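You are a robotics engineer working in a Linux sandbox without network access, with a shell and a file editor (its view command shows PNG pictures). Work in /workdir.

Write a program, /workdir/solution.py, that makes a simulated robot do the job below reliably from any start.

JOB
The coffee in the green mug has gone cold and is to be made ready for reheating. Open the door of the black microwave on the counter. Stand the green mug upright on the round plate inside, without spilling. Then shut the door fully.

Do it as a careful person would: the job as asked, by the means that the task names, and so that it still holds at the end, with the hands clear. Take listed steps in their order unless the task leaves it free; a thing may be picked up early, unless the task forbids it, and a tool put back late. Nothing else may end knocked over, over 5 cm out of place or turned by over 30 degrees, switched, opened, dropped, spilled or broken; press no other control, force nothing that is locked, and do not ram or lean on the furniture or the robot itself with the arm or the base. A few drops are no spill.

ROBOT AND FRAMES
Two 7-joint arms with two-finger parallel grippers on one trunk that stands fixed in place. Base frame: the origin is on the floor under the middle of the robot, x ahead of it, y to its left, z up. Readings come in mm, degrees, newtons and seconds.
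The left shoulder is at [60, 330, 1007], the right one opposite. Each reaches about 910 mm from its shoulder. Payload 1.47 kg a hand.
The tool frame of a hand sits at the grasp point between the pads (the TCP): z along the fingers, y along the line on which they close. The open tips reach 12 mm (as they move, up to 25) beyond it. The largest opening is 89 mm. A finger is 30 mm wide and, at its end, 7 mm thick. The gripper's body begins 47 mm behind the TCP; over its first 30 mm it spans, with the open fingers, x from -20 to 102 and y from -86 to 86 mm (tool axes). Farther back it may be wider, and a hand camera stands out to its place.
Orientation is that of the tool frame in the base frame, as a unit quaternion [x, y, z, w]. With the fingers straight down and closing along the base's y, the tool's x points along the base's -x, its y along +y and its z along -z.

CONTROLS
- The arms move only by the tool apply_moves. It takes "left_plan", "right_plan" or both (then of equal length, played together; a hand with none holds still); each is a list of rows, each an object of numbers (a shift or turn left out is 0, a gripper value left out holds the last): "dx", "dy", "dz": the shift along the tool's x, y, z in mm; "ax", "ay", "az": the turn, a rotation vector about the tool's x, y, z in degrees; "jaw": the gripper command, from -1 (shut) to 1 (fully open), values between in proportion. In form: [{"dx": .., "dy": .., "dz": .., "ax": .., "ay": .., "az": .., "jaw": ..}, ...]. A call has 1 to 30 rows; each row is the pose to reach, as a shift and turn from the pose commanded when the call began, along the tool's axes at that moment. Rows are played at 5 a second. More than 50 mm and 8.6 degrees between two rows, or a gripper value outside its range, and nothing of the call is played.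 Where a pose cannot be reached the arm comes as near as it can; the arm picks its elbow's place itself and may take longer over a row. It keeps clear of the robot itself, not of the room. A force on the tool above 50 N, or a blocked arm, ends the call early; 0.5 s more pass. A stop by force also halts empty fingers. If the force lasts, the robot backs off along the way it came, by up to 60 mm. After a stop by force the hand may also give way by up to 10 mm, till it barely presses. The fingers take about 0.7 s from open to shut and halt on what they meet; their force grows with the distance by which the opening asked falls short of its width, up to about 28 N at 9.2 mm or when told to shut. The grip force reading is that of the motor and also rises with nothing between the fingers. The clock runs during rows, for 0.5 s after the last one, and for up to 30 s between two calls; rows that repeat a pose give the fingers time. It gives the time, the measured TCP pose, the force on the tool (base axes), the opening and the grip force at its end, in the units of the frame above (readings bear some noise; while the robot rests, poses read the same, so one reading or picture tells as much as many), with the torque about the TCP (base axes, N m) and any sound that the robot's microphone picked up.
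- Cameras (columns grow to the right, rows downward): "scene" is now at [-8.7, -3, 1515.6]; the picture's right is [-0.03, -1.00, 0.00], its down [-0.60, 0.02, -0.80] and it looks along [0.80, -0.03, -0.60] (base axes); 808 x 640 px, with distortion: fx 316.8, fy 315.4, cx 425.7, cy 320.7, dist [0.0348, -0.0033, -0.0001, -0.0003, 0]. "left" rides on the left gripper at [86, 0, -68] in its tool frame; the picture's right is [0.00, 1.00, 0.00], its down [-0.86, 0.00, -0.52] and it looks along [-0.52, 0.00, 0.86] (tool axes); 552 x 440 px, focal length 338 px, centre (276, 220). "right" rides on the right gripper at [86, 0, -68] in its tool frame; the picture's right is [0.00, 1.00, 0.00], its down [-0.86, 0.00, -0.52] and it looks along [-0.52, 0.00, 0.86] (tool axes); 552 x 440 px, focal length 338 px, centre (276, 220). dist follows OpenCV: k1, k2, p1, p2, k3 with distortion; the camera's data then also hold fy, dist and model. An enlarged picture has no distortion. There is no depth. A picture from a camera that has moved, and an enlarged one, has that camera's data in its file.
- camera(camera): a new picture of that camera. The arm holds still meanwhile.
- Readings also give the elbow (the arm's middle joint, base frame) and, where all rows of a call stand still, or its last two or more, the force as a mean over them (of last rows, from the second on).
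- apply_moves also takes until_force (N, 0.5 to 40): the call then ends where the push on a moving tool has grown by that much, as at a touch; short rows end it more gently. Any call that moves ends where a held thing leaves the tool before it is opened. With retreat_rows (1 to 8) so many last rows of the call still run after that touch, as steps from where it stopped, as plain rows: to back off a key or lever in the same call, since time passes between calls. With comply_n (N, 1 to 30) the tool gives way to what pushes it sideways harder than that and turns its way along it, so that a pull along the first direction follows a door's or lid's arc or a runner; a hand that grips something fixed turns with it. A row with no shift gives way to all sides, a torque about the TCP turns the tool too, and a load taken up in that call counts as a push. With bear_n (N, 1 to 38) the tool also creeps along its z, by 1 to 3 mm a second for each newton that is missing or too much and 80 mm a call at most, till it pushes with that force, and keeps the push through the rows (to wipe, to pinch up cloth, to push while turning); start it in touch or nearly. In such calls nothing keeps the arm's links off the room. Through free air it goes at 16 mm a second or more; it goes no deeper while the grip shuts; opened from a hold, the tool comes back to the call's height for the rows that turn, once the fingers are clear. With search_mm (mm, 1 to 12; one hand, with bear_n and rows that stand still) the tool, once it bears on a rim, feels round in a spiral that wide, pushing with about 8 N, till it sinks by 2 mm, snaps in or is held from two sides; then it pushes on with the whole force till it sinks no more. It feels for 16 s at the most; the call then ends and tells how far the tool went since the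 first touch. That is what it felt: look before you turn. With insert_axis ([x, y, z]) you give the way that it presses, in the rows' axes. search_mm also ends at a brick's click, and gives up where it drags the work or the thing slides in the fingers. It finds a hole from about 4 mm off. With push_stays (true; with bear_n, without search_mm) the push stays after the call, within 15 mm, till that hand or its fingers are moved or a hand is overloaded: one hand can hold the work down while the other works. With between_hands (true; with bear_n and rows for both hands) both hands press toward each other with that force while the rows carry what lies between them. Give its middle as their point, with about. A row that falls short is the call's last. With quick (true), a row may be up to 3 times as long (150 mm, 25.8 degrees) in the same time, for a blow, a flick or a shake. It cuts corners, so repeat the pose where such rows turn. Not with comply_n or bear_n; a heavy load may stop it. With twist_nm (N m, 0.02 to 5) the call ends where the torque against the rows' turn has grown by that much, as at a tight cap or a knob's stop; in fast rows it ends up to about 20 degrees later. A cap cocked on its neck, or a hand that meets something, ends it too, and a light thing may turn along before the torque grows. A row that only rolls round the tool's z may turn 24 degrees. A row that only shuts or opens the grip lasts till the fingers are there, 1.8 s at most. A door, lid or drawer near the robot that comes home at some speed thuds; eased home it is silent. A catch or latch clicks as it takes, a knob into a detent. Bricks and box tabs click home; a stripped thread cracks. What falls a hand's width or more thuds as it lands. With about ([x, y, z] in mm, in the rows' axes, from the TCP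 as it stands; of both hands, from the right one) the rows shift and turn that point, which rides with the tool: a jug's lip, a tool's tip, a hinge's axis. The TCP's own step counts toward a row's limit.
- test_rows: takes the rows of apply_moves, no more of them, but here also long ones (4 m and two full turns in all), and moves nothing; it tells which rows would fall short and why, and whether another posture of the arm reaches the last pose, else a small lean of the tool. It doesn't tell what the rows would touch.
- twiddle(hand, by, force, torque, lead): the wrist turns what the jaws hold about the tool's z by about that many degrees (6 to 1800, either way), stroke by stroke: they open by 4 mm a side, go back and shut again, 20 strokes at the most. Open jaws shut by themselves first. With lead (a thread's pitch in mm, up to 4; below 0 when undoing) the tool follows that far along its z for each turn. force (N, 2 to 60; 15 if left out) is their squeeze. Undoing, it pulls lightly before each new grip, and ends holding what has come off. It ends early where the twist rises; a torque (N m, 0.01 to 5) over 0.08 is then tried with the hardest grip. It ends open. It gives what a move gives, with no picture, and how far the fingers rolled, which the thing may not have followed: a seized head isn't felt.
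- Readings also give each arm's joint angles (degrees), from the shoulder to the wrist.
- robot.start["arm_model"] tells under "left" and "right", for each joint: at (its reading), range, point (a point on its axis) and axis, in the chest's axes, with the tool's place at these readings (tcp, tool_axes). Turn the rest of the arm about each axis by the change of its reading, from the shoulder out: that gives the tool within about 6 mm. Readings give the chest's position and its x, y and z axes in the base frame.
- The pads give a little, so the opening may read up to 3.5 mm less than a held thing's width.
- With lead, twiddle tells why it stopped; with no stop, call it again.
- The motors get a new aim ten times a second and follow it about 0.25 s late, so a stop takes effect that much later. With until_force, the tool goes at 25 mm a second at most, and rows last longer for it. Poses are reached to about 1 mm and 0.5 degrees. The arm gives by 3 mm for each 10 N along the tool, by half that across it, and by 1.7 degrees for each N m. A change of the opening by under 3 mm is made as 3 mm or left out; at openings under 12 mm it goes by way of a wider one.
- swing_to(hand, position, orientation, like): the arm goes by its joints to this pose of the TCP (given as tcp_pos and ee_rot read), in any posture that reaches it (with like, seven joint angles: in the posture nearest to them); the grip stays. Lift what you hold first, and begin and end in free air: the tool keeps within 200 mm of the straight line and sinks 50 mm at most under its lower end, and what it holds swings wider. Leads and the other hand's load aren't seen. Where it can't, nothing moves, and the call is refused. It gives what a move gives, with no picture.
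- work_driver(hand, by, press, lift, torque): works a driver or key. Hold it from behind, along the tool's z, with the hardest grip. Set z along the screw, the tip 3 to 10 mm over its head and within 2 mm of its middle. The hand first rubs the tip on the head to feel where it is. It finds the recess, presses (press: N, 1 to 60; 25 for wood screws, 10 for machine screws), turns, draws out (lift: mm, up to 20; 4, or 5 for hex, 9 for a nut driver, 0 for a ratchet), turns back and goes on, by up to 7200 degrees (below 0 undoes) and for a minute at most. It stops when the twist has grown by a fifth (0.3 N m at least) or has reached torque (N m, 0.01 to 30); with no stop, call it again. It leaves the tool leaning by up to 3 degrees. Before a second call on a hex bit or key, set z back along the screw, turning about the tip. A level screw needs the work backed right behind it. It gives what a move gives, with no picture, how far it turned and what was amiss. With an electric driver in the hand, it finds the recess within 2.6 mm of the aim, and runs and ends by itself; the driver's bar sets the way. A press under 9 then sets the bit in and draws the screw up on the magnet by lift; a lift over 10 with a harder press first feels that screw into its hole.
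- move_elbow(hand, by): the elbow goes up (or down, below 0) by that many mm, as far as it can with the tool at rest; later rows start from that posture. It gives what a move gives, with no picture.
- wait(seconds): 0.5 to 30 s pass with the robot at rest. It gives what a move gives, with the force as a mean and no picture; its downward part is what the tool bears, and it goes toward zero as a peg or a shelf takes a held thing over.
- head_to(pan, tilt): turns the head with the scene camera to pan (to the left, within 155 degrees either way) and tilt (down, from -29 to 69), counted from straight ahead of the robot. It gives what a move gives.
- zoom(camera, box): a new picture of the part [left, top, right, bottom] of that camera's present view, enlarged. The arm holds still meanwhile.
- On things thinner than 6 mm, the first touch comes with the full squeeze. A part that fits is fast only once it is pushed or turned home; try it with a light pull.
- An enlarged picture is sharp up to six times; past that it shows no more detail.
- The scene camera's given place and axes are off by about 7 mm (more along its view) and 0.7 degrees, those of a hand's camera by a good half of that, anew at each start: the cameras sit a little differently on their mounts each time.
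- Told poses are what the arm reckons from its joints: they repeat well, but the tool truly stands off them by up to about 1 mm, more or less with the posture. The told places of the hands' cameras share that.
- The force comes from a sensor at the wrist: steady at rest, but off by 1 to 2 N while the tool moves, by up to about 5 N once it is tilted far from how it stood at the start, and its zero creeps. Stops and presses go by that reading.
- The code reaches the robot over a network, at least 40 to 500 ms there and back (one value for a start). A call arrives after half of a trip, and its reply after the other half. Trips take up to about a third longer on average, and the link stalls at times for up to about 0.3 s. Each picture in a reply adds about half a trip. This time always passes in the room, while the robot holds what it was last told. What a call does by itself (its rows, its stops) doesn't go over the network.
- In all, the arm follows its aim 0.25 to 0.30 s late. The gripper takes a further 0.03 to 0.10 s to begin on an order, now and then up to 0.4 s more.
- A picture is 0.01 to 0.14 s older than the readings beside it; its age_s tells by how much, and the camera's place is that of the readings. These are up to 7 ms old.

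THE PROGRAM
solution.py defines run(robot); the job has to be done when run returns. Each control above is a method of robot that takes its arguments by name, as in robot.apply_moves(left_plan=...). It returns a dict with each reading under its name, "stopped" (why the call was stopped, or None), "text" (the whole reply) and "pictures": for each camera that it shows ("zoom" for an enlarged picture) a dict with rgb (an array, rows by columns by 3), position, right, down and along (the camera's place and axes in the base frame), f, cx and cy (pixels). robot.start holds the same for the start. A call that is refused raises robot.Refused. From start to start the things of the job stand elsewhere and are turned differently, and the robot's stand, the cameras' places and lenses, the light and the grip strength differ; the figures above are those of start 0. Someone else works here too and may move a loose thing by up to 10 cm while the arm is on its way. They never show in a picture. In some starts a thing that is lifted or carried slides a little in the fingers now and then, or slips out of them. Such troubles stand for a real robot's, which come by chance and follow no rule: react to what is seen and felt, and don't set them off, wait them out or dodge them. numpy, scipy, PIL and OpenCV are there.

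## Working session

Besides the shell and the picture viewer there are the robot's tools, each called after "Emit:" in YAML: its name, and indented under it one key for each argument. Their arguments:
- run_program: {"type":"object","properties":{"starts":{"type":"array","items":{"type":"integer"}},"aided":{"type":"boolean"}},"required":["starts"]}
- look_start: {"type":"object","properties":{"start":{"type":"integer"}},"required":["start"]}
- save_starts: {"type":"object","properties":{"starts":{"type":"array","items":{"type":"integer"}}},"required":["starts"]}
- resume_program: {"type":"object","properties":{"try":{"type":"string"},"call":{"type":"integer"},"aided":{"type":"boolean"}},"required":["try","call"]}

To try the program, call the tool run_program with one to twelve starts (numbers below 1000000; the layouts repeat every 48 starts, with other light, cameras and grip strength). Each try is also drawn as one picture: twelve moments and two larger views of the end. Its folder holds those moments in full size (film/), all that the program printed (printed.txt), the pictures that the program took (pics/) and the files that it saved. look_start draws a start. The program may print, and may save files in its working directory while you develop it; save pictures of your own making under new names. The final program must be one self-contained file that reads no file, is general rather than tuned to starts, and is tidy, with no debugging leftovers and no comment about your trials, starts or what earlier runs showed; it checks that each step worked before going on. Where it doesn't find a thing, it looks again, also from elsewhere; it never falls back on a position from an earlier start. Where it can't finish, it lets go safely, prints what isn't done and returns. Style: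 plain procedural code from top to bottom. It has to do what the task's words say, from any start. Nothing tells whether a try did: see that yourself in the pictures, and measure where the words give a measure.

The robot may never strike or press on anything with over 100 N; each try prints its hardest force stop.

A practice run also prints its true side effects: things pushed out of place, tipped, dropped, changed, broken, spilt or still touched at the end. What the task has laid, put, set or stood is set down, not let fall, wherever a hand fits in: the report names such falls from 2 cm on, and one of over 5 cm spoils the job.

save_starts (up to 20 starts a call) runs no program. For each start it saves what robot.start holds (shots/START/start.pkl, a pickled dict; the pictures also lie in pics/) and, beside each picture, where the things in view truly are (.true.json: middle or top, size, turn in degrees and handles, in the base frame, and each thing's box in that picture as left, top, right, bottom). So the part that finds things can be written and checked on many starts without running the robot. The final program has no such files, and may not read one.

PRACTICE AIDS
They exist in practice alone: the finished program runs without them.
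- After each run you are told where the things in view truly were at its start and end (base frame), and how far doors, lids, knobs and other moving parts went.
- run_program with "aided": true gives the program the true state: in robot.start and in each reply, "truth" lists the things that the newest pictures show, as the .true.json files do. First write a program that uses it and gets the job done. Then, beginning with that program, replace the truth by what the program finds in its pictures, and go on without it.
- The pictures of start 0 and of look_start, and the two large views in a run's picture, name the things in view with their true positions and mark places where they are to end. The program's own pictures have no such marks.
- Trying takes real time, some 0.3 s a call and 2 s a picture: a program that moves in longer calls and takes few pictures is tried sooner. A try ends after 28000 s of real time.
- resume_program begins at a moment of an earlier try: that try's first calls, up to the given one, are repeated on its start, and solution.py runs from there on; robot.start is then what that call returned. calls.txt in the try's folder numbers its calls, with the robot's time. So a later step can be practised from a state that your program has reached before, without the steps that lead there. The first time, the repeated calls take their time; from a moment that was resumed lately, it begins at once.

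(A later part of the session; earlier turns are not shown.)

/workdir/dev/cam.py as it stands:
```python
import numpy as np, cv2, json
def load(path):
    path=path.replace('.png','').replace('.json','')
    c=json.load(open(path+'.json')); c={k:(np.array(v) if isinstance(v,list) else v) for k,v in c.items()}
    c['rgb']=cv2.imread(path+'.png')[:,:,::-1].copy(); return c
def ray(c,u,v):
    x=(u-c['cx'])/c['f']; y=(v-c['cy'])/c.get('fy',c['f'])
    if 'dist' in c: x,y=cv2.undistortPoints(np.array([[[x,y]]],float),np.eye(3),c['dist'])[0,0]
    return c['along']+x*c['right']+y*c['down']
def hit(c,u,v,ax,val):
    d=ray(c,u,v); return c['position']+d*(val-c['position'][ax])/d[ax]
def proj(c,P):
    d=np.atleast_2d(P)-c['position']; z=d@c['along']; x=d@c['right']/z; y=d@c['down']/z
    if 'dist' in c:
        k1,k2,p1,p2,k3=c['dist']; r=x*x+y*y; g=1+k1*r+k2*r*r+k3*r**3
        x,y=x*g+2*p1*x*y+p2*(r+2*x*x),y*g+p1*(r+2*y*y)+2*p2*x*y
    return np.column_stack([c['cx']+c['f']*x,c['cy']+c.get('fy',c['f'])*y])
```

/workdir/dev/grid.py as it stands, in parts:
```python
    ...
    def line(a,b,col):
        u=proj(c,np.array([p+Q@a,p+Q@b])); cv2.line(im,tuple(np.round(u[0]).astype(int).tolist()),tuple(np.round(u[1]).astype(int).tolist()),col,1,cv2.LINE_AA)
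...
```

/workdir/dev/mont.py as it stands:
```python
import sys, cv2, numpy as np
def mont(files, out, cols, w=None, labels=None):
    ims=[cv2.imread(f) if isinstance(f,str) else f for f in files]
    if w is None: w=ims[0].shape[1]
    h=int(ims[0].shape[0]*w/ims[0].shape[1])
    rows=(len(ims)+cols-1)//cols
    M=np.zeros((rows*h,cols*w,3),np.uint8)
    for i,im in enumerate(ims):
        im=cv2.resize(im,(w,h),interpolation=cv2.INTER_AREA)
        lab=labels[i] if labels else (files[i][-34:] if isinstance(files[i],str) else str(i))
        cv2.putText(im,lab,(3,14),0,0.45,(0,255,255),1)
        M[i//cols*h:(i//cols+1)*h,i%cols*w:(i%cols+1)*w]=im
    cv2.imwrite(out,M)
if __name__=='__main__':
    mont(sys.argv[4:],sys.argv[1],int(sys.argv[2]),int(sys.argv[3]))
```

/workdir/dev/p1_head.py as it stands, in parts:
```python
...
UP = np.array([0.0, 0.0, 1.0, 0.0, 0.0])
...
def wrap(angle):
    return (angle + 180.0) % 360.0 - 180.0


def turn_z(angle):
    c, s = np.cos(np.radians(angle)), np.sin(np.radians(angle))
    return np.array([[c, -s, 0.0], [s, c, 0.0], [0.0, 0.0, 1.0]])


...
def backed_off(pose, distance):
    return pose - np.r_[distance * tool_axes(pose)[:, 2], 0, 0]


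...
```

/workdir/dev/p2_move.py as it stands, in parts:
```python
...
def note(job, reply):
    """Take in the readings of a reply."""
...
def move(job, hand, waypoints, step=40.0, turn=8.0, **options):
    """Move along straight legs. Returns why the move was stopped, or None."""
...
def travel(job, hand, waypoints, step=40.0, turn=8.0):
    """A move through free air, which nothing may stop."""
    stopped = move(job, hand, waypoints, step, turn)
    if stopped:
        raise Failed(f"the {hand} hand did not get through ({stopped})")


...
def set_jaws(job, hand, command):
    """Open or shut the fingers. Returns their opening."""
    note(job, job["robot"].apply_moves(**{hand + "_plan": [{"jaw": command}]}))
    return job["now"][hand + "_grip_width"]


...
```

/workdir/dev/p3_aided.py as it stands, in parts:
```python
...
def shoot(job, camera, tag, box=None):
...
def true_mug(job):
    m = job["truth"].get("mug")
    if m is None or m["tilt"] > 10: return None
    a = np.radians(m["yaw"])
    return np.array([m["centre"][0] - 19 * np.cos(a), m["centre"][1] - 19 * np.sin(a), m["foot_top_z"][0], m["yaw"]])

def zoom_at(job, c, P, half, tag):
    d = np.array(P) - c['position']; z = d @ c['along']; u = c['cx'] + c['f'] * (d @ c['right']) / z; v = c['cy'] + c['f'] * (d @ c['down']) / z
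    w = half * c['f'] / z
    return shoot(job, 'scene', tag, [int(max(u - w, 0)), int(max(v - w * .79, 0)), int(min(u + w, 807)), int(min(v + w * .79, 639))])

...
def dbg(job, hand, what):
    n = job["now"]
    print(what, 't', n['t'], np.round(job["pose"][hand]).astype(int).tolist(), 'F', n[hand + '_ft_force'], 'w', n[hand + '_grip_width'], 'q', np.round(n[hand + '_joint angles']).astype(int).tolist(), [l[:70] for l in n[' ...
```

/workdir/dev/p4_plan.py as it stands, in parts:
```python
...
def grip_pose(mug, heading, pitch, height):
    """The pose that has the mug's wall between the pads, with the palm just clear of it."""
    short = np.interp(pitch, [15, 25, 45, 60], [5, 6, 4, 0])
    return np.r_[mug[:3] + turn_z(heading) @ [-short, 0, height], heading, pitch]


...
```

View /workdir/runs/010_start90/film.png

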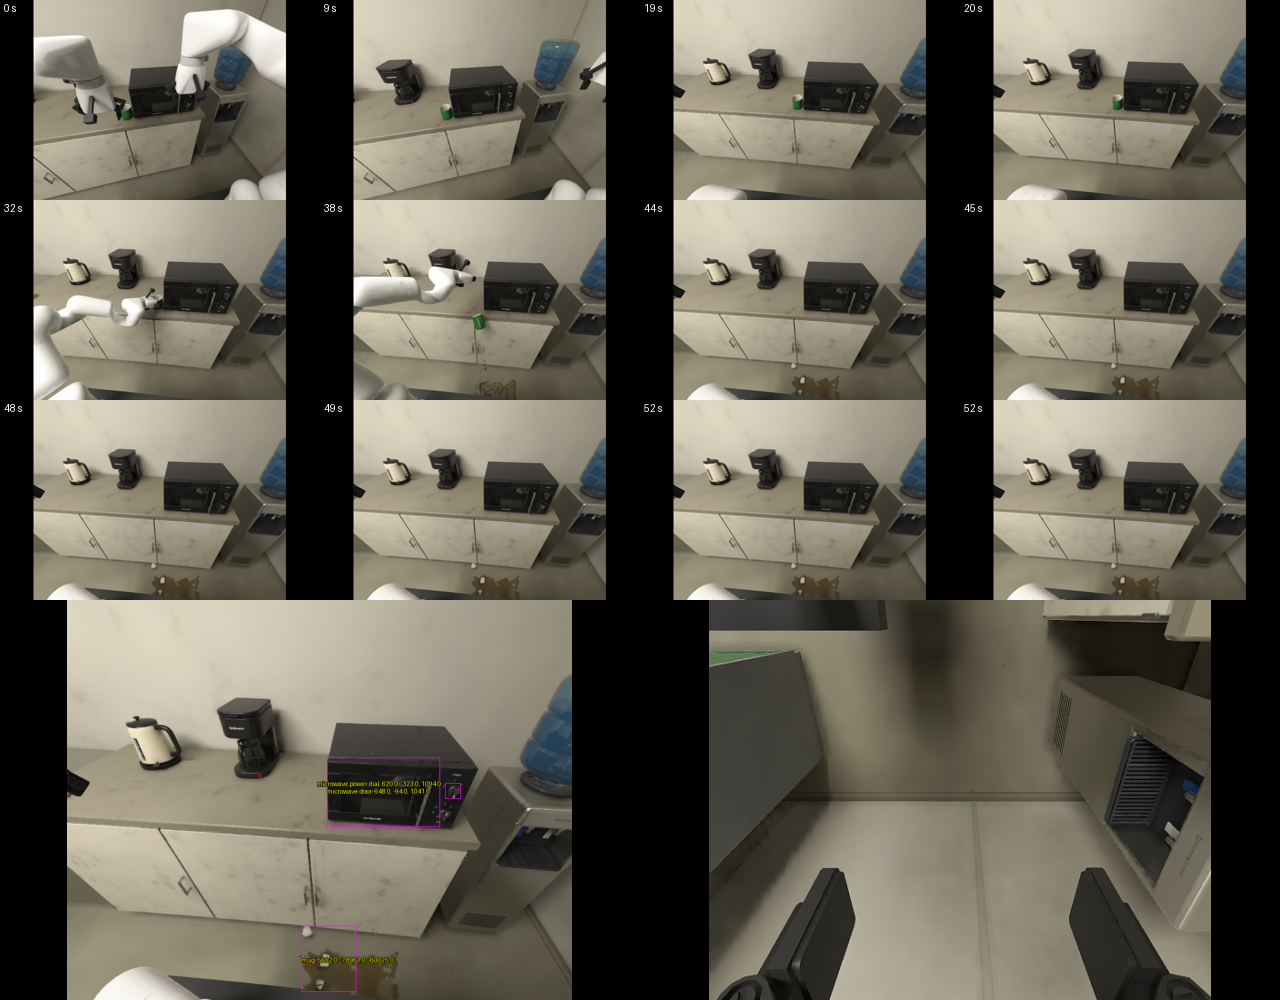

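```bash
cd /workdir; cat runs/010_start90/calls.txt | sed -n 18,30p; cat runs/010_start53/calls.txt | sed -n 20,29p
cat dev/p1_head.py dev/p2_move.py dev/p3_aided.py > solution.py; cat >> solution.py <<'E'
def rel(job,h):
    shoot(job,h,'held'); m=job['truth'].get('mug'); p=job['pose'][h]; a=np.radians(m['yaw'])
    c=np.array([m['centre'][0]-19*np.cos(a),m['centre'][1]-19*np.sin(a),m['foot_top_z'][0]]); n=job['now']
    print(n['t'],round(p[2]),np.round((c-p[:3])@turn_z(p[3]),1),m['tilt'],n[h+'_grip_width'],n[h+'_grip_force'],n[h+'_ft_force'],np.round(n[h+'_joint angles']).astype(int))
def run(robot):
    job = {"robot": robot, "now": {}, "pose": {"left": np.r_[0, 0, 0, 0.0, 90], "right": np.r_[0, 0, 0, 90.0, 90]}}
    note(job, robot.start); rel(job,'left')
    for k in range(13):
        s=move(job,'left',[job['pose']['left']+[0,2.4,19.5,0,0]],20)
        rel(job,'left')
        if s: print(s); break
E
```

```text
18 26.7 s camera
19 29.1 s apply_moves
20 29.2 s camera
21 32.0 s apply_moves
22 34.3 s apply_moves
23 34.4 s camera
24 35.4 s apply_moves
25 35.5 s camera
26 37.8 s apply_moves
27 38.8 s apply_moves
28 40.2 s apply_moves
29 44.0 s apply_moves
30 44.0 s camera
20 30.5 s camera
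21 33.6 s apply_moves
22 35.3 s apply_moves
23 35.5 s camera
24 36.7 s apply_moves
25 36.9 s camera
26 40.2 s apply_moves
27 41.4 s apply_moves
28 43.3 s apply_moves
29 47.9 s apply_moves
```

Emit:
resume_program:
  try: "runs/010_start90"
  call: 25
  aided: true

```text
start 90: the program ran to its end; ended at 41 s after 11 calls; force stops 0; side effects: green mug broken; spilled 100 ml or g; green mug was dropped, not set down; something was spilt; mug was let fall 6094 cm into its place; picture: runs/011_start90/film.png
truly, at the start (base frame, mm): microwave door middle [648.0, -94.0, 1041.0], turned to 0.0 degrees (shut 0.0, open 100.0); mug middle [699.0, 138.0, 947.0], turned 9.0 degrees; microwave plate top [813.0, -102.0, 952.0], turned -90.0 degrees; microwave power dial middle [620.0, -323.0, 1094.0], turned to 180.0 degrees (shut 0.0, open 180.0); microwave timer dial middle [620.0, -323.0, 997.0], turned to 0.0 degrees (shut 0.0, open 300.0)
truly, at the end (base frame, mm): microwave door middle [648.0, -94.0, 1041.0], turned to 0.0 degrees (shut 0.0, open 100.0); mug middle [480.0, 230.0, 686.0], turned 21.0 degrees; microwave turntable middle [813.0, -102.0, 948.0], turned to 0.0 degrees (shut 0.0, open 90.0); microwave power dial middle [620.0, -323.0, 1094.0], turned to 180.0 degrees (shut 0.0, open 180.0)
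truly, parts that move: microwave door turns from 0 (shut) to 100 (open) degrees: 0 at the start, 0 to 0 on the way, 0 at the end; microwave power dial turns from 0 (shut) to 180 (open) degrees: 180 at the start, 180 to 180 on the way, 180 at the end; microwave timer dial turns from 0 (shut) to 300 (open) degrees: 0 at the start, 0 to 0 on the way, 0 at the end; microwave turntable turns from 0 (shut) to 90 (open) degrees: 0 at the start, 0 to 0 on the way, 0 at the end
35.5 1004 [  6.1  -0.7 -64.7] 0 78.5 27.7 [0.0, 0.0, -3.8] [128 -42 -98 125  30 -20 -71]
36.6 1024 [  6.5  -0.8 -66. ] 0 78.5 28.3 [0.2, -0.1, -3.1] [126 -39 -96 125  32 -17 -69]
37.5 1042 [  6.1  -1.1 -64.4] 0 78.5 28.0 [0.2, 0.5, -3.9] [123 -36 -95 124  33 -14 -68]
38.4 1062 [  5.7   0.2 -65.2] 0 78.5 28.0 [-0.1, 0.1, -3.8] [121 -32 -93 123  34 -11 -66]
39.3 1082 [  6.7  -0.8 -64.7] 0 78.5 27.6 [0.1, 0.0, -3.7] [118 -28 -92 122  35  -7 -64]
40.7 1102 [-188.4  -61.9 -392.2] 129 19.7 1.2 [-0.1, 0.1, 0.5] [116 -25 -89 120  42  -3 -69]
stopped in row 1 (left hand): the held thing left the tool; the commanded pose is now the measured one
```

```bash
cd /workdir; python3 - <<'E'
s=open('solution.py').read(); s=s[:s.index("    for k in range(13):")]
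s+='''    for k in range(22):
        s=move(job,'left',[job['pose']['left']+([0,30,0,0,0] if k<8 else [0,0,20,0,0])],20)
        rel(job,'left')
        if s: print(s); break
'''
open('solution.py','w').write(s)
E
```

```text
(no output)
```

Emit:
resume_program:
  try: "runs/010_start90"
  call: 25
  aided: true

```text
start 90: the program ran to its end; ended at 57 s after 45 calls; force stops 0; side effects: green mug is still touched; picture: runs/012_start90/film.png
truly, at the start (base frame, mm): microwave door middle [648.0, -94.0, 1041.0], turned to 0.0 degrees (shut 0.0, open 100.0); mug middle [699.0, 138.0, 947.0], turned 9.0 degrees; microwave plate top [813.0, -102.0, 952.0], turned -90.0 degrees; microwave power dial middle [620.0, -323.0, 1094.0], turned to 180.0 degrees (shut 0.0, open 180.0); microwave timer dial middle [620.0, -323.0, 997.0], turned to 0.0 degrees (shut 0.0, open 300.0)
truly, at the end (base frame, mm): microwave door middle [648.0, -94.0, 1041.0], turned to 0.0 degrees (shut 0.0, open 100.0); mug middle [693.0, 386.0, 1227.0], turned 29.0 degrees; coffee machine lid middle [1038.0, 501.0, 1206.0], turned to -0.0 degrees (shut 0.0, open 100.0); microwave power dial middle [620.0, -323.0, 1094.0], turned to 180.0 degrees (shut 0.0, open 180.0); coffee jug middle [972.0, 500.0, 1006.0], turned 180.0 degrees; coffee machine switch middle [915.0, 442.0, 918.0], turned to -7.0 degrees (shut -7.0, open 7.0)
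truly, parts that move: microwave door turns from 0 (shut) to 100 (open) degrees: 0 at the start, 0 to 0 on the way, 0 at the end; microwave power dial turns from 0 (shut) to 180 (open) degrees: 180 at the start, 180 to 180 on the way, 180 at the end; microwave timer dial turns from 0 (shut) to 300 (open) degrees: 0 at the start, 0 to 0 on the way, 0 at the end; microwave turntable turns from 0 (shut) to 90 (open) degrees: 0 at the start, 0 to 0 on the way, 0 at the end; coffee machine switch turns from -7 (shut) to 7 (open) degrees: -7 at the start, -7 to -7 on the way, -7 at the end; coffee machine lid turns from 0 (shut) to 100 (open) degrees: -0 at the start, -0 to -0 on the way, -0 at the end
35.5 1004 [  6.3  -0.7 -64.6] 0 78.5 28.4 [0.0, 0.0, -3.8] [128 -42 -98 125  30 -20 -71]
36.6 1004 [  7.4  -0.4 -65.3] 0 78.5 28.3 [-0.1, -0.1, -4.1] [122 -44 -96 127  28 -18 -72]
37.7 1005 [  6.9  -0.4 -64.8] 0 78.5 28.4 [-0.2, 0.0, -3.6] [116 -44 -94 128  27 -15 -72]
38.8 1005 [  6.2  -0.3 -64.7] 0 78.5 28.1 [0.1, -0.1, -3.3] [111 -45 -93 129  25 -12 -73]
39.9 1005 [  5.9  -0.5 -65.2] 0 78.5 28.1 [-0.1, 0.0, -3.8] [106 -46 -93 129  24  -8 -74]
41.0 1006 [   2.4   -0.3 -105.9] 0 79.6 27.3 [-1.9, -0.6, 1.9] [102 -47 -92 128  22  -4 -75]
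42.1 1006 [   3.1   -0.7 -106. ] 0 79.6 27.5 [0.5, -2.0, 2.6] [ 98 -47 -92 127  26   0 -80]
43.1 1006 [   2.8   -1.  -105.9] 0 79.6 27.9 [0.3, -1.6, 1.6] [ 96 -48 -93 125  25   4 -80]
44.3 1006 [   3.1   -0.7 -106.1] 0 79.6 27.8 [0.5, -0.7, 0.9] [ 93 -48 -93 124  23   8 -81]
45.2 1024 [   2.5   -0.6 -106.4] 0 79.6 27.7 [-0.2, 0.3, -3.8] [ 92 -46 -92 123  23  10 -80]
46.1 1045 [   2.1   -0.3 -106.3] 0 79.6 27.9 [0.2, 0.1, -3.9] [ 90 -44 -90 122  24  12 -78]
47.0 1064 [   2.5   -0.7 -106. ] 0 79.6 28.0 [0.0, 0.4, -3.9] [ 89 -41 -89 120  26  14 -77]
47.8 1084 [   2.5   -0.9 -105.2] 0 79.6 27.6 [-0.1, 0.1, -4.1] [ 88 -39 -87 119  26  17 -75]
48.7 1104 [   3.5   -0.6 -106.3] 0 79.6 28.2 [-0.1, 0.3, -3.2] [ 86 -37 -85 117  26  19 -73]
49.6 1124 [   3.    -0.7 -106.3] 0 79.6 27.4 [-0.1, 0.1, -3.7] [ 85 -36 -84 115  26  21 -71]
50.5 1145 [   2.9   -0.4 -106.1] 0 79.6 28.0 [-0.1, 0.1, -3.7] [ 84 -34 -83 113  26  24 -69]
51.4 1165 [   3.1   -0.5 -105.6] 0 79.6 27.7 [-0.1, 0.1, -3.7] [ 83 -32 -82 111  26  26 -67]
52.5 1185 [   2.9   -0.8 -106.1] 0 79.6 27.9 [-0.2, -0.3, -3.7] [ 83 -31 -81 108  25  29 -65]
53.4 1205 [   2.4   -0.  -106.1] 1 79.6 27.7 [-0.1, 0.3, -3.6] [ 82 -30 -80 106  25  31 -63]
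54.3 1225 [   2.8   -0.7 -106.4] 0 79.6 27.9 [0.1, 0.4, -3.6] [ 82 -28 -80 102  24  34 -61]
55.2 1245 [   3.2   -0.7 -105.9] 0 79.6 27.6 [-0.1, 0.1, -4.0] [ 82 -28 -80 100  24  36 -59]
56.1 1266 [   3.3   -0.6 -106.5] 0 79.6 27.9 [-0.1, 0.1, -3.9] [ 83 -26 -81  96  23  39 -57]
57.3 1285 [   2.2   -1.6 -106.3] 0 79.6 28.2 [-0.1, -0.3, -3.9] [ 85 -25 -82  92  23  42 -55]
```

```bash
cd /workdir; cat runs/010_start90/calls.txt | sed -n 12,18p
cat dev/p1_head.py dev/p2_move.py dev/p3_aided.py dev/p4_plan.py > solution.py; cat >> solution.py <<'E'
def run(robot):
    job = {"robot": robot, "now": {}, "pose": {"left": np.r_[0, 0, 0, 0.0, 90], "right": np.r_[0, 0, 0, 90.0, 90]}}
    note(job, robot.start); shoot(job,'left','x'); mug=true_mug(job); print(mug, job['pose'])
    g=grip_pose(mug,mug[3]-90,8,52)
    travel(job,'left',[backed_off(g,170)+100*UP, backed_off(g,170)]); shoot(job,'left','side')
    travel(job,'left',[backed_off(g,100)]); shoot(job,'left','side')
    travel(job,'left',[backed_off(g,55)]); shoot(job,'left','side')
    c=shoot(job,'scene','side'); zoom_at(job,c,job['pose']['left'][:3],120,'z')
    dbg(job,'left','')
E
```

```text
12 20.1 s apply_moves
13 20.2 s camera
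14 24.2 s apply_moves
15 24.3 s camera
16 24.4 s test_rows
17 26.6 s apply_moves
18 26.7 s camera
```

Emit:
resume_program:
  try: "runs/010_start90"
  call: 15
  aided: true

```text
start 90: the program ran to its end; ended at 30 s after 9 calls; force stops 0; side effects: none; picture: runs/013_start90/film.png
truly, at the start (base frame, mm): microwave door middle [648.0, -94.0, 1041.0], turned to 0.0 degrees (shut 0.0, open 100.0); mug middle [699.0, 138.0, 947.0], turned 9.0 degrees; microwave plate top [813.0, -102.0, 952.0], turned -90.0 degrees; microwave power dial middle [620.0, -323.0, 1094.0], turned to 180.0 degrees (shut 0.0, open 180.0); microwave timer dial middle [620.0, -323.0, 997.0], turned to 0.0 degrees (shut 0.0, open 300.0)
truly, at the end (base frame, mm): microwave door middle [648.0, -94.0, 1041.0], turned to 0.0 degrees (shut 0.0, open 100.0); mug middle [699.0, 138.0, 947.0], turned 9.0 degrees; microwave plate top [813.0, -102.0, 952.0], turned -90.0 degrees; microwave turntable middle [813.0, -102.0, 948.0], turned to 0.0 degrees (shut 0.0, open 90.0); coffee machine switch middle [915.0, 442.0, 918.0], turned to -7.0 degrees (shut -7.0, open 7.0); microwave power dial middle [620.0, -323.0, 1094.0], turned to 180.0 degrees (shut 0.0, open 180.0); coffee jug middle [972.0, 500.0, 1006.0], turned 180.0 degrees
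truly, parts that move: microwave door turns from 0 (shut) to 100 (open) degrees: 0 at the start, 0 to 0 on the way, 0 at the end; microwave power dial turns from 0 (shut) to 180 (open) degrees: 180 at the start, 180 to 180 on the way, 180 at the end; microwave timer dial turns from 0 (shut) to 300 (open) degrees: 0 at the start, 0 to 0 on the way, 0 at the end; microwave turntable turns from 0 (shut) to 90 (open) degrees: 0 at the start, 0 to 0 on the way, 0 at the end; coffee machine switch turns from -7 (shut) to 7 (open) degrees: -7 at the start, -7 to -7 on the way, -7 at the end
[680.23392153 135.02774516 900.           9.        ] {'left': array([ 570.        ,  155.4       , 1091.2       ,  -10.01573577,
         50.21732924]), 'right': array([ 301.3       , -538.4       , 1270.        ,   89.83837623,
         89.83837364])}
 t 30.2 [671, 194, 960, -81, 8] F [0.2, 0.1, 0.2] w 88.7 q [126, -56, -118, 98, 44, 54, -118] []
```

```bash
cd /workdir; ls runs/013_start90/pics/*.png; python3 dev/mont.py /tmp/m.png 2 800 $(ls runs/013_start90/pics/*.png | grep -v scene | tail -4)
```

```text
runs/013_start90/pics/019_left.png
runs/013_start90/pics/020_left.png
runs/013_start90/pics/023_left.png
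runs/013_start90/pics/025_left.png
runs/013_start90/pics/027_left.png
runs/013_start90/pics/028_scene.png
runs/013_start90/pics/029_zoom.png
```

View /tmp/m.png

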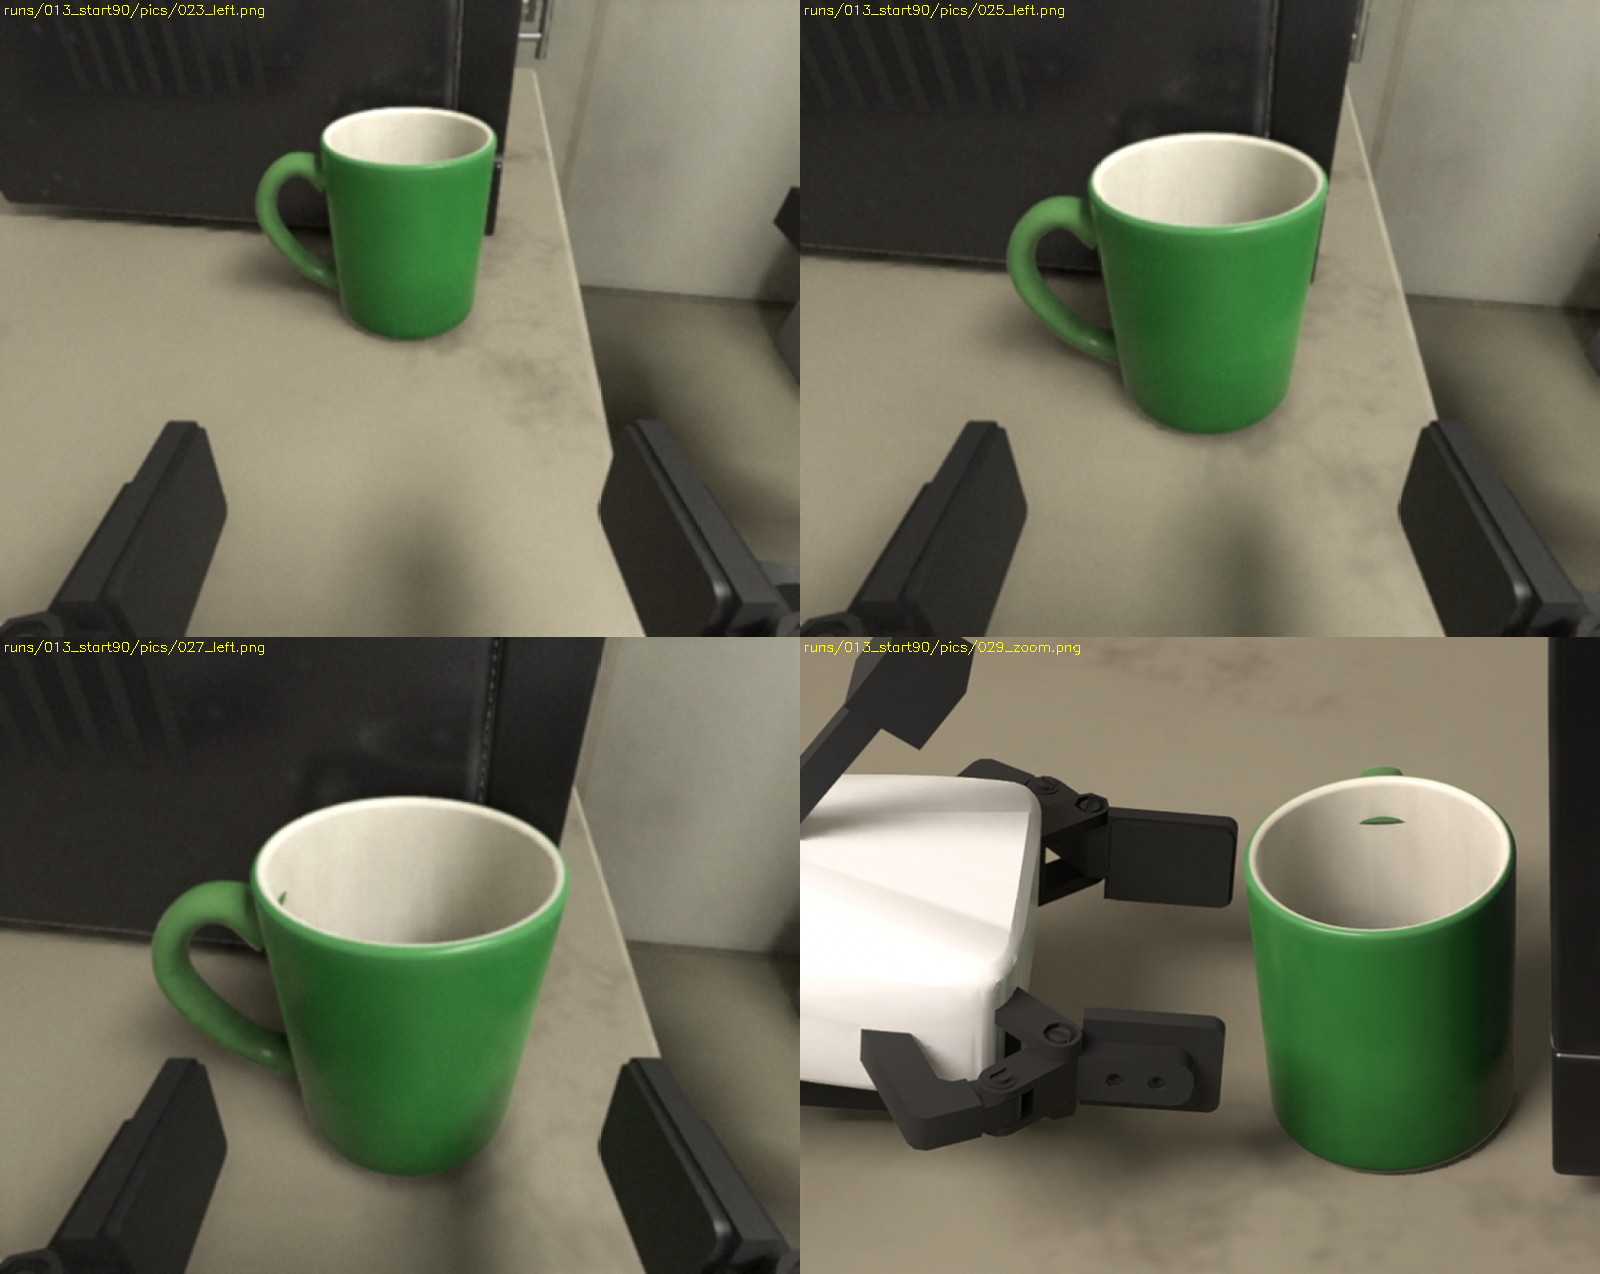

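```bash
cd /workdir; cat > /tmp/r.py <<'E'
import sys; sys.path.insert(0,'dev')
from cam import *
mug=np.array([680.23,135.03,900.]); d=np.array([np.cos(np.radians(9)),np.sin(np.radians(9)),0])
out=[]
for f in ('023','027'):
    c=load(f'runs/013_start90/pics/{f}_left')
    r,z=np.meshgrid(np.arange(-50,90,1/6),np.arange(105,-10,-1/6))
    uv=proj(c,mug+r.reshape(-1,1)*d+z.reshape(-1,1)*[0,0,1]).astype('float32')
    im=cv2.remap(c['rgb'],uv[:,0].reshape(r.shape),uv[:,1].reshape(r.shape),1)[:,:,::-1].copy()
    for x in range(-50,90,10): cv2.line(im,((x+50)*6,0),((x+50)*6,700),(255,255,0),1); cv2.putText(im,str(x),((x+50)*6,12),0,.4,(0,255,255))
    for x in range(0,105,10): cv2.line(im,(0,(105-x)*6),(900,(105-x)*6),(255,255,0),1); cv2.putText(im,str(x),(0,(105-x)*6),0,.4,(0,255,255))
    out.append(im)
cv2.imwrite('/tmp/m.png',np.hstack(out))
E
python3 /tmp/r.py
```

```text
(no output)
```

View /tmp/m.png

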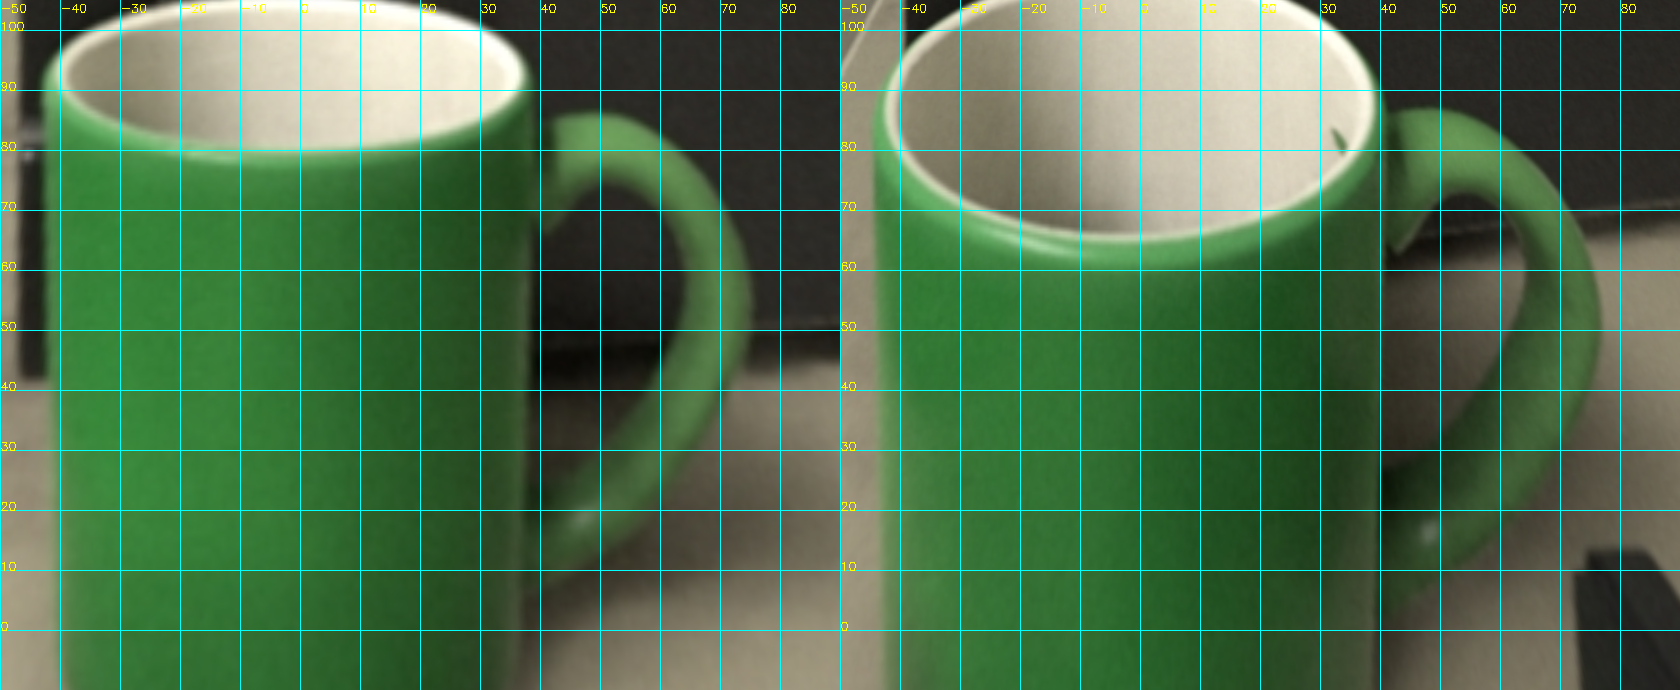

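```bash
cd /workdir; cat dev/p1_head.py dev/p2_move.py dev/p3_aided.py dev/p4_plan.py > solution.py; cat >> solution.py <<'E'
def rel(job,h):
    shoot(job,h,'held'); m=job['truth'].get('mug'); p=job['pose'][h]; a=np.radians(m['yaw'])
    c=np.array([m['centre'][0]-19*np.cos(a),m['centre'][1]-19*np.sin(a),m['foot_top_z'][0]]); n=job['now']
    print(n['t'],round(p[2]),np.round((c-p[:3])@turn_z(p[3]),1),m['tilt'],round(m['yaw']-p[3]),n[h+'_grip_width'],n[h+'_ft_force'])
def run(robot):
    job = {"robot": robot, "now": {}, "pose": {"left": np.r_[0, 0, 0, 0.0, 90], "right": np.r_[0, 0, 0, 90.0, 90]}}
    note(job, robot.start); shoot(job,'left','x'); mug=true_mug(job)
    g=np.r_[mug[:3]+[0,0,49],mug[3]-90,8]
    travel(job,'left',[backed_off(g,130)+100*UP, backed_off(g,100), backed_off(g,40)])
    print(move(job,'left',[g],10,until_force=5)); rel(job,'left')
    set_jaws(job,'left',-1); rel(job,'left')
    for k in range(12):
        s=move(job,'left',[job['pose']['left']+([0,0,40,0,0] if k<4 else [0,60*(1 if k<8 else -1),0,0,0])],20)
        rel(job,'left')
        if s: print(s); break
    c=shoot(job,'scene','side'); zoom_at(job,c,job['pose']['left'][:3],120,'z')
E
```

```text
(no output)
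```

Emit:
resume_program:
  try: "runs/010_start90"
  call: 15
  aided: true

```text
start 90: the program ran to its end; ended at 49 s after 32 calls; force stops 0; side effects: green mug is still touched; picture: runs/014_start90/film.png
truly, at the start (base frame, mm): microwave door middle [648.0, -94.0, 1041.0], turned to 0.0 degrees (shut 0.0, open 100.0); mug middle [699.0, 138.0, 947.0], turned 9.0 degrees; microwave plate top [813.0, -102.0, 952.0], turned -90.0 degrees; microwave power dial middle [620.0, -323.0, 1094.0], turned to 180.0 degrees (shut 0.0, open 180.0); microwave timer dial middle [620.0, -323.0, 997.0], turned to 0.0 degrees (shut 0.0, open 300.0)
truly, at the end (base frame, mm): microwave door middle [648.0, -94.0, 1041.0], turned to 0.0 degrees (shut 0.0, open 100.0); mug middle [699.0, 137.0, 1108.0], turned 9.0 degrees; microwave turntable middle [813.0, -102.0, 948.0], turned to 0.0 degrees (shut 0.0, open 90.0); microwave power dial middle [620.0, -323.0, 1094.0], turned to 180.0 degrees (shut 0.0, open 180.0); coffee machine switch middle [915.0, 442.0, 918.0], turned to -7.0 degrees (shut -7.0, open 7.0)
truly, parts that move: microwave door turns from 0 (shut) to 100 (open) degrees: 0 at the start, 0 to 0 on the way, 0 at the end; microwave power dial turns from 0 (shut) to 180 (open) degrees: 180 at the start, 180 to 180 on the way, 180 at the end; microwave timer dial turns from 0 (shut) to 300 (open) degrees: 0 at the start, 0 to 0 on the way, 0 at the end; microwave turntable turns from 0 (shut) to 90 (open) degrees: 0 at the start, 0 to 0 on the way, 0 at the end; coffee machine lid turns from 0 (shut) to 100 (open) degrees: -0 at the start, -0 to -0 on the way, -0 at the end; coffee machine switch turns from -7 (shut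) to 7 (open) degrees: -7 at the start, -7 to -7 on the way, -7 at the end
None
30.6 949 [  0.5  -0.6 -48.7] 0 90 88.7 [-0.2, -0.1, 0.4]
33.0 949 [  0.7  -0.5 -48.6] 0 90 78.5 [-0.5, 1.4, 0.4]
34.1 988 [  1.1  -0.8 -49.1] 0 90 78.5 [-0.2, 0.0, -3.6]
35.1 1028 [  1.   -0.8 -48.9] 0 90 78.5 [0.0, -0.1, -3.8]
36.4 1068 [  0.7  -1.3 -49. ] 0 90 78.5 [-0.2, 0.1, -3.7]
37.6 1108 [  0.8  -0.8 -48.5] 0 90 78.5 [0.0, -0.1, -4.0]
38.9 1108 [  0.6  -1.  -49.1] 0 90 78.5 [-0.1, -0.5, -4.2]
40.4 1109 [  0.1  -1.1 -49.7] 0 90 78.5 [0.1, 0.1, -3.7]
41.7 1108 [  0.9  -0.9 -48.9] 0 90 78.5 [0.0, 0.0, -3.6]
43.2 1108 [  0.3  -0.5 -48. ] 0 90 78.5 [-0.3, 0.2, -3.6]
44.5 1108 [  1.3  -1.5 -48.4] 0 90 78.5 [-0.3, 0.5, -4.0]
45.9 1108 [  2.   -0.8 -49.5] 0 90 78.5 [-0.2, -0.3, -2.8]
47.2 1108 [  1.   -0.5 -48.7] 0 90 78.5 [-0.3, 0.2, -3.7]
48.6 1108 [  0.6  -0.7 -48.5] 0 90 78.5 [0.1, -0.4, -3.6]
```

```bash
cd /workdir; sed -i 's/mug\[:3\]+\[0,0,49\]/mug[:3]+[0,0,43]/; s/range(12):\n        s=move/range(9):/' solution.py; grep -n "0,0,43" solution.py
```

```text
423:    g=np.r_[mug[:3]+[0,0,43],mug[3]-90,8]
```

Emit:
resume_program:
  try: "runs/010_start90"
  call: 15
  aided: true

```text
start 90: the program ran to its end; ended at 50 s after 32 calls; force stops 0; side effects: green mug is still touched; picture: runs/015_start90/film.png
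truly, at the start (base frame, mm): microwave door middle [648.0, -94.0, 1041.0], turned to 0.0 degrees (shut 0.0, open 100.0); mug middle [699.0, 138.0, 947.0], turned 9.0 degrees; microwave plate top [813.0, -102.0, 952.0], turned -90.0 degrees; microwave power dial middle [620.0, -323.0, 1094.0], turned to 180.0 degrees (shut 0.0, open 180.0); microwave timer dial middle [620.0, -323.0, 997.0], turned to 0.0 degrees (shut 0.0, open 300.0)
truly, at the end (base frame, mm): microwave door middle [648.0, -94.0, 1041.0], turned to 0.0 degrees (shut 0.0, open 100.0); mug middle [699.0, 136.0, 1106.0], turned 5.0 degrees; microwave turntable middle [813.0, -102.0, 948.0], turned to 0.0 degrees (shut 0.0, open 90.0); microwave power dial middle [620.0, -323.0, 1094.0], turned to 180.0 degrees (shut 0.0, open 180.0)
truly, parts that move: microwave door turns from 0 (shut) to 100 (open) degrees: 0 at the start, 0 to 0 on the way, 0 at the end; microwave power dial turns from 0 (shut) to 180 (open) degrees: 180 at the start, 180 to 180 on the way, 180 at the end; microwave timer dial turns from 0 (shut) to 300 (open) degrees: 0 at the start, 0 to 0 on the way, 0 at the end; microwave turntable turns from 0 (shut) to 90 (open) degrees: 0 at the start, 0 to 0 on the way, 0 at the end; coffee machine lid turns from 0 (shut) to 100 (open) degrees: -0 at the start, -0 to -0 on the way, -0 at the end
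None
30.6 943 [ -0.7   0.7 -43.2] 0 87 88.7 [-0.4, -0.6, 2.0]
32.4 943 [  0.8  -0.7 -43. ] 0 86 77.5 [-0.3, 1.7, 1.0]
34.2 982 [  0.5  -0.7 -43.2] 0 86 77.5 [-0.2, 0.0, -3.7]
35.3 1023 [  0.1  -1.  -42.6] 0 86 77.5 [0.1, 0.2, -3.9]
36.4 1062 [  0.3  -0.7 -43.1] 0 86 77.5 [-0.1, 0.2, -3.8]
37.5 1102 [  0.5  -1.4 -43.3] 0 86 77.5 [0.0, 0.1, -3.6]
38.9 1101 [  0.1  -0.6 -43.4] 0 86 77.5 [-0.2, 0.5, -3.9]
40.4 1101 [  0.1  -0.6 -43.3] 0 86 77.5 [0.1, 0.4, -3.7]
41.7 1102 [ -0.5  -1.2 -44. ] 0 86 77.5 [-0.1, -0.4, -3.7]
43.8 1102 [  1.3  -0.8 -43.1] 0 86 77.5 [-0.3, -0.1, -3.7]
45.3 1102 [  1.3  -1.9 -43.1] 0 86 77.5 [0.1, 0.0, -3.9]
46.6 1101 [  1.   -1.3 -43.4] 0 87 77.5 [-0.2, 0.8, -3.6]
48.7 1102 [  0.4  -1.1 -43.1] 0 86 77.5 [-0.1, 0.1, -3.4]
50.1 1102 [  1.1  -1.4 -42.9] 0 86 77.5 [-0.2, -0.2, -3.7]
```

```bash
cd /workdir; sed -i 's/mug\[:3\]+\[0,0,43\],mug\[3\]-90,8/mug[:3]+[0,0,49],mug[3]-48,8/' solution.py; grep -n "0,0,49" solution.py
```

```text
423:    g=np.r_[mug[:3]+[0,0,49],mug[3]-48,8]
```

Emit:
resume_program:
  try: "runs/010_start90"
  call: 15
  aided: true

```text
start 90: the program ran to its end; ended at 48 s after 32 calls; force stops 0; side effects: green mug is still touched; picture: runs/016_start90/film.png
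truly, at the start (base frame, mm): microwave door middle [648.0, -94.0, 1041.0], turned to 0.0 degrees (shut 0.0, open 100.0); mug middle [699.0, 138.0, 947.0], turned 9.0 degrees; microwave plate top [813.0, -102.0, 952.0], turned -90.0 degrees; microwave power dial middle [620.0, -323.0, 1094.0], turned to 180.0 degrees (shut 0.0, open 180.0); microwave timer dial middle [620.0, -323.0, 997.0], turned to 0.0 degrees (shut 0.0, open 300.0)
truly, at the end (base frame, mm): microwave door middle [648.0, -94.0, 1041.0], turned to 0.0 degrees (shut 0.0, open 100.0); mug middle [699.0, 139.0, 1106.0], turned 12.0 degrees; microwave turntable middle [813.0, -102.0, 948.0], turned to 0.0 degrees (shut 0.0, open 90.0); microwave power dial middle [620.0, -323.0, 1094.0], turned to 180.0 degrees (shut 0.0, open 180.0)
truly, parts that move: microwave door turns from 0 (shut) to 100 (open) degrees: 0 at the start, 0 to 0 on the way, 0 at the end; microwave power dial turns from 0 (shut) to 180 (open) degrees: 180 at the start, 180 to 180 on the way, 180 at the end; microwave timer dial turns from 0 (shut) to 300 (open) degrees: 0 at the start, 0 to 0 on the way, 0 at the end; microwave turntable turns from 0 (shut) to 90 (open) degrees: 0 at the start, 0 to 0 on the way, 0 at the end; coffee machine lid turns from 0 (shut) to 100 (open) degrees: -0 at the start, -0 to -0 on the way, -0 at the end; coffee machine switch turns from -7 (shut) to 7 (open) degrees: -7 at the start, -7 to -7 on the way, -7 at the end
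None
29.9 949 [ -0.1  -0.3 -49.2] 0 48 88.7 [-0.4, 0.0, 0.4]
32.3 949 [  0.3  -0.9 -49.3] 0 48 77.2 [-0.7, 1.3, 0.3]
33.4 988 [ -0.   -0.9 -50. ] 1 48 77.2 [-0.2, -0.1, -3.7]
34.5 1028 [ -0.5  -0.4 -49.4] 0 48 77.2 [0.0, 0.3, -3.8]
35.7 1069 [ -0.   -0.9 -49.6] 0 48 77.2 [-0.3, 0.4, -3.5]
36.8 1108 [ -0.5  -0.3 -50. ] 1 48 77.2 [0.3, 0.3, -3.9]
38.1 1109 [ -0.2  -0.2 -50. ] 1 48 77.2 [-0.2, -0.3, -3.4]
39.4 1109 [  0.1  -0.8 -50.3] 1 48 77.2 [-0.2, -0.1, -3.5]
40.8 1109 [ -0.9  -0.3 -49.9] 1 48 77.2 [0.2, 0.3, -3.9]
42.2 1110 [ -1.1  -0.8 -49.5] 0 48 77.2 [-0.4, -0.1, -3.4]
43.5 1109 [ -0.7  -1.  -50. ] 0 48 77.2 [-0.1, 0.3, -3.4]
44.9 1109 [ -0.2  -1.  -51.4] 1 51 76.5 [-0.2, -0.1, -3.8]
46.4 1109 [ -0.5  -0.5 -51.7] 0 51 76.5 [-0.1, -0.1, -3.4]
47.8 1110 [  0.2  -0.8 -51.6] 0 51 76.5 [0.1, -0.1, -3.5]
```

```bash
cd /workdir; sed -i 's/g=np.r_\[mug\[:3\]+\[0,0,49\],mug\[3\]-48,8\]/g=grip_pose(mug,-36,25,65)/' solution.py; grep -n "g=grip_pose" solution.py
```

```text
423:    g=grip_pose(mug,-36,25,65)
```

Emit:
resume_program:
  try: "runs/010_start90"
  call: 15
  aided: true

```text
start 90: the program ran to its end; ended at 47 s after 32 calls; force stops 0; side effects: green mug is still touched; picture: runs/017_start90/film.png
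truly, at the start (base frame, mm): microwave door middle [648.0, -94.0, 1041.0], turned to 0.0 degrees (shut 0.0, open 100.0); mug middle [699.0, 138.0, 947.0], turned 9.0 degrees; microwave plate top [813.0, -102.0, 952.0], turned -90.0 degrees; microwave power dial middle [620.0, -323.0, 1094.0], turned to 180.0 degrees (shut 0.0, open 180.0); microwave timer dial middle [620.0, -323.0, 997.0], turned to 0.0 degrees (shut 0.0, open 300.0)
truly, at the end (base frame, mm): microwave door middle [648.0, -94.0, 1041.0], turned to 0.0 degrees (shut 0.0, open 100.0); mug middle [699.0, 138.0, 1107.0], turned 9.0 degrees; microwave turntable middle [813.0, -102.0, 948.0], turned to 0.0 degrees (shut 0.0, open 90.0); microwave power dial middle [620.0, -323.0, 1094.0], turned to 180.0 degrees (shut 0.0, open 180.0)
truly, parts that move: microwave door turns from 0 (shut) to 100 (open) degrees: 0 at the start, 0 to 0 on the way, 0 at the end; microwave power dial turns from 0 (shut) to 180 (open) degrees: 180 at the start, 180 to 180 on the way, 180 at the end; microwave timer dial turns from 0 (shut) to 300 (open) degrees: 0 at the start, 0 to 0 on the way, 0 at the end; microwave turntable turns from 0 (shut) to 90 (open) degrees: 0 at the start, 0 to 0 on the way, 0 at the end; coffee machine lid turns from 0 (shut) to 100 (open) degrees: -0 at the start, -0 to -0 on the way, -0 at the end; coffee machine switch turns from -7 (shut) to 7 (open) degrees: -7 at the start, -7 to -7 on the way, -7 at the end
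None
29.4 966 [  5.5  -0.3 -66.1] 0 45 88.7 [-0.1, 0.1, 0.4]
31.0 966 [  5.7  -0.3 -66.1] 0 45 78.5 [-0.2, -0.3, 0.4]
32.9 1006 [  5.2  -0.  -66.7] 0 45 78.5 [0.0, 0.0, -3.7]
34.0 1046 [  5.3  -0.2 -65.7] 0 45 78.5 [0.0, -0.1, -3.5]
35.0 1085 [  5.7  -0.3 -66.3] 0 45 78.5 [-0.1, 0.0, -3.7]
36.1 1126 [  5.2  -0.9 -66.5] 0 45 78.5 [-0.1, 0.1, -3.5]
37.6 1126 [  5.1  -0.2 -66.9] 0 45 78.5 [-0.1, 0.4, -3.8]
38.9 1126 [  5.   -0.4 -65.8] 0 45 78.5 [0.0, -0.4, -3.6]
40.2 1126 [  4.8  -0.6 -65.8] 0 45 78.5 [-0.2, -0.3, -3.7]
41.5 1126 [  4.9  -0.2 -66.5] 0 45 78.5 [-0.3, -0.2, -3.1]
42.9 1126 [  5.5  -0.8 -66.6] 0 45 78.5 [-0.4, 0.7, -3.8]
44.2 1125 [  4.8  -0.1 -66.3] 0 45 78.5 [-0.3, 0.1, -3.5]
45.6 1126 [  5.8  -0.7 -66.8] 0 45 78.5 [-0.2, 0.0, -3.5]
47.1 1126 [  5.2  -0.9 -66. ] 0 45 78.5 [-0.3, -0.3, -3.5]
```

```bash
cd /workdir; cat dev/p1_head.py dev/p2_move.py dev/p3_aided.py dev/p4_plan.py > /tmp/lib.py; cat > /tmp/exp.py <<'E'
def truth_now(job):
    t=job['now'].get('truth'); t=t['things'] if isinstance(t,dict) else t
    job['truth']={x['name']:x for x in t}
def rel(job,h):
    shoot(job,h,'held'); m=job['truth'].get('mug'); p=job['pose'][h]; a=np.radians(m['yaw'])
    c=np.array([m['centre'][0]-19*np.cos(a),m['centre'][1]-19*np.sin(a),m['foot_top_z'][0]])
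    return np.round(np.r_[(c-p[:3])@turn_z(p[3]),m['tilt'],wrap(m['yaw']-p[3])]).astype(int).tolist()
def run(robot):
    job = {"robot": robot, "now": {}, "pose": {"left": np.r_[0, 0, 0, 0.0, 90], "right": np.r_[0, 0, 0, 90.0, 90]}}
    note(job, robot.start)
    for it in range(14):
        shoot(job,'left','x'); mug=true_mug(job)
        if mug is None: print('tipped'); return
        g=np.r_[mug[:3]+[0,0,48],mug[3]-OFF,8]
        travel(job,'left',([backed_off(g,130)+100*UP] if it==0 else [])+[backed_off(g,70),backed_off(g,30)]); travel(job,'left',[g],10)
        set_jaws(job,'left',-1); out=[]
        d=np.array([0,250,0,0,0])
        for way in ([g+40*UP,g+40*UP+d],[g+40*UP],):
            s=move(job,'left',way,20); out+=[rel(job,'left'),s and s[:50]]
            if s: break
        print(it,out)
        move(job,'left',[np.r_[job['pose']['left'][:2],g[2]-4,g[3:]]],5,until_force=4)
        set_jaws(job,'left',1); travel(job,'left',[np.r_[job['pose']['left'][:2],g[2:]]]); travel(job,'left',[backed_off(job['pose']['left'],70)],15)
E
(cat /tmp/lib.py; echo "OFF=48"; cat /tmp/exp.py) > solution.py
```

```text
(no output)
```

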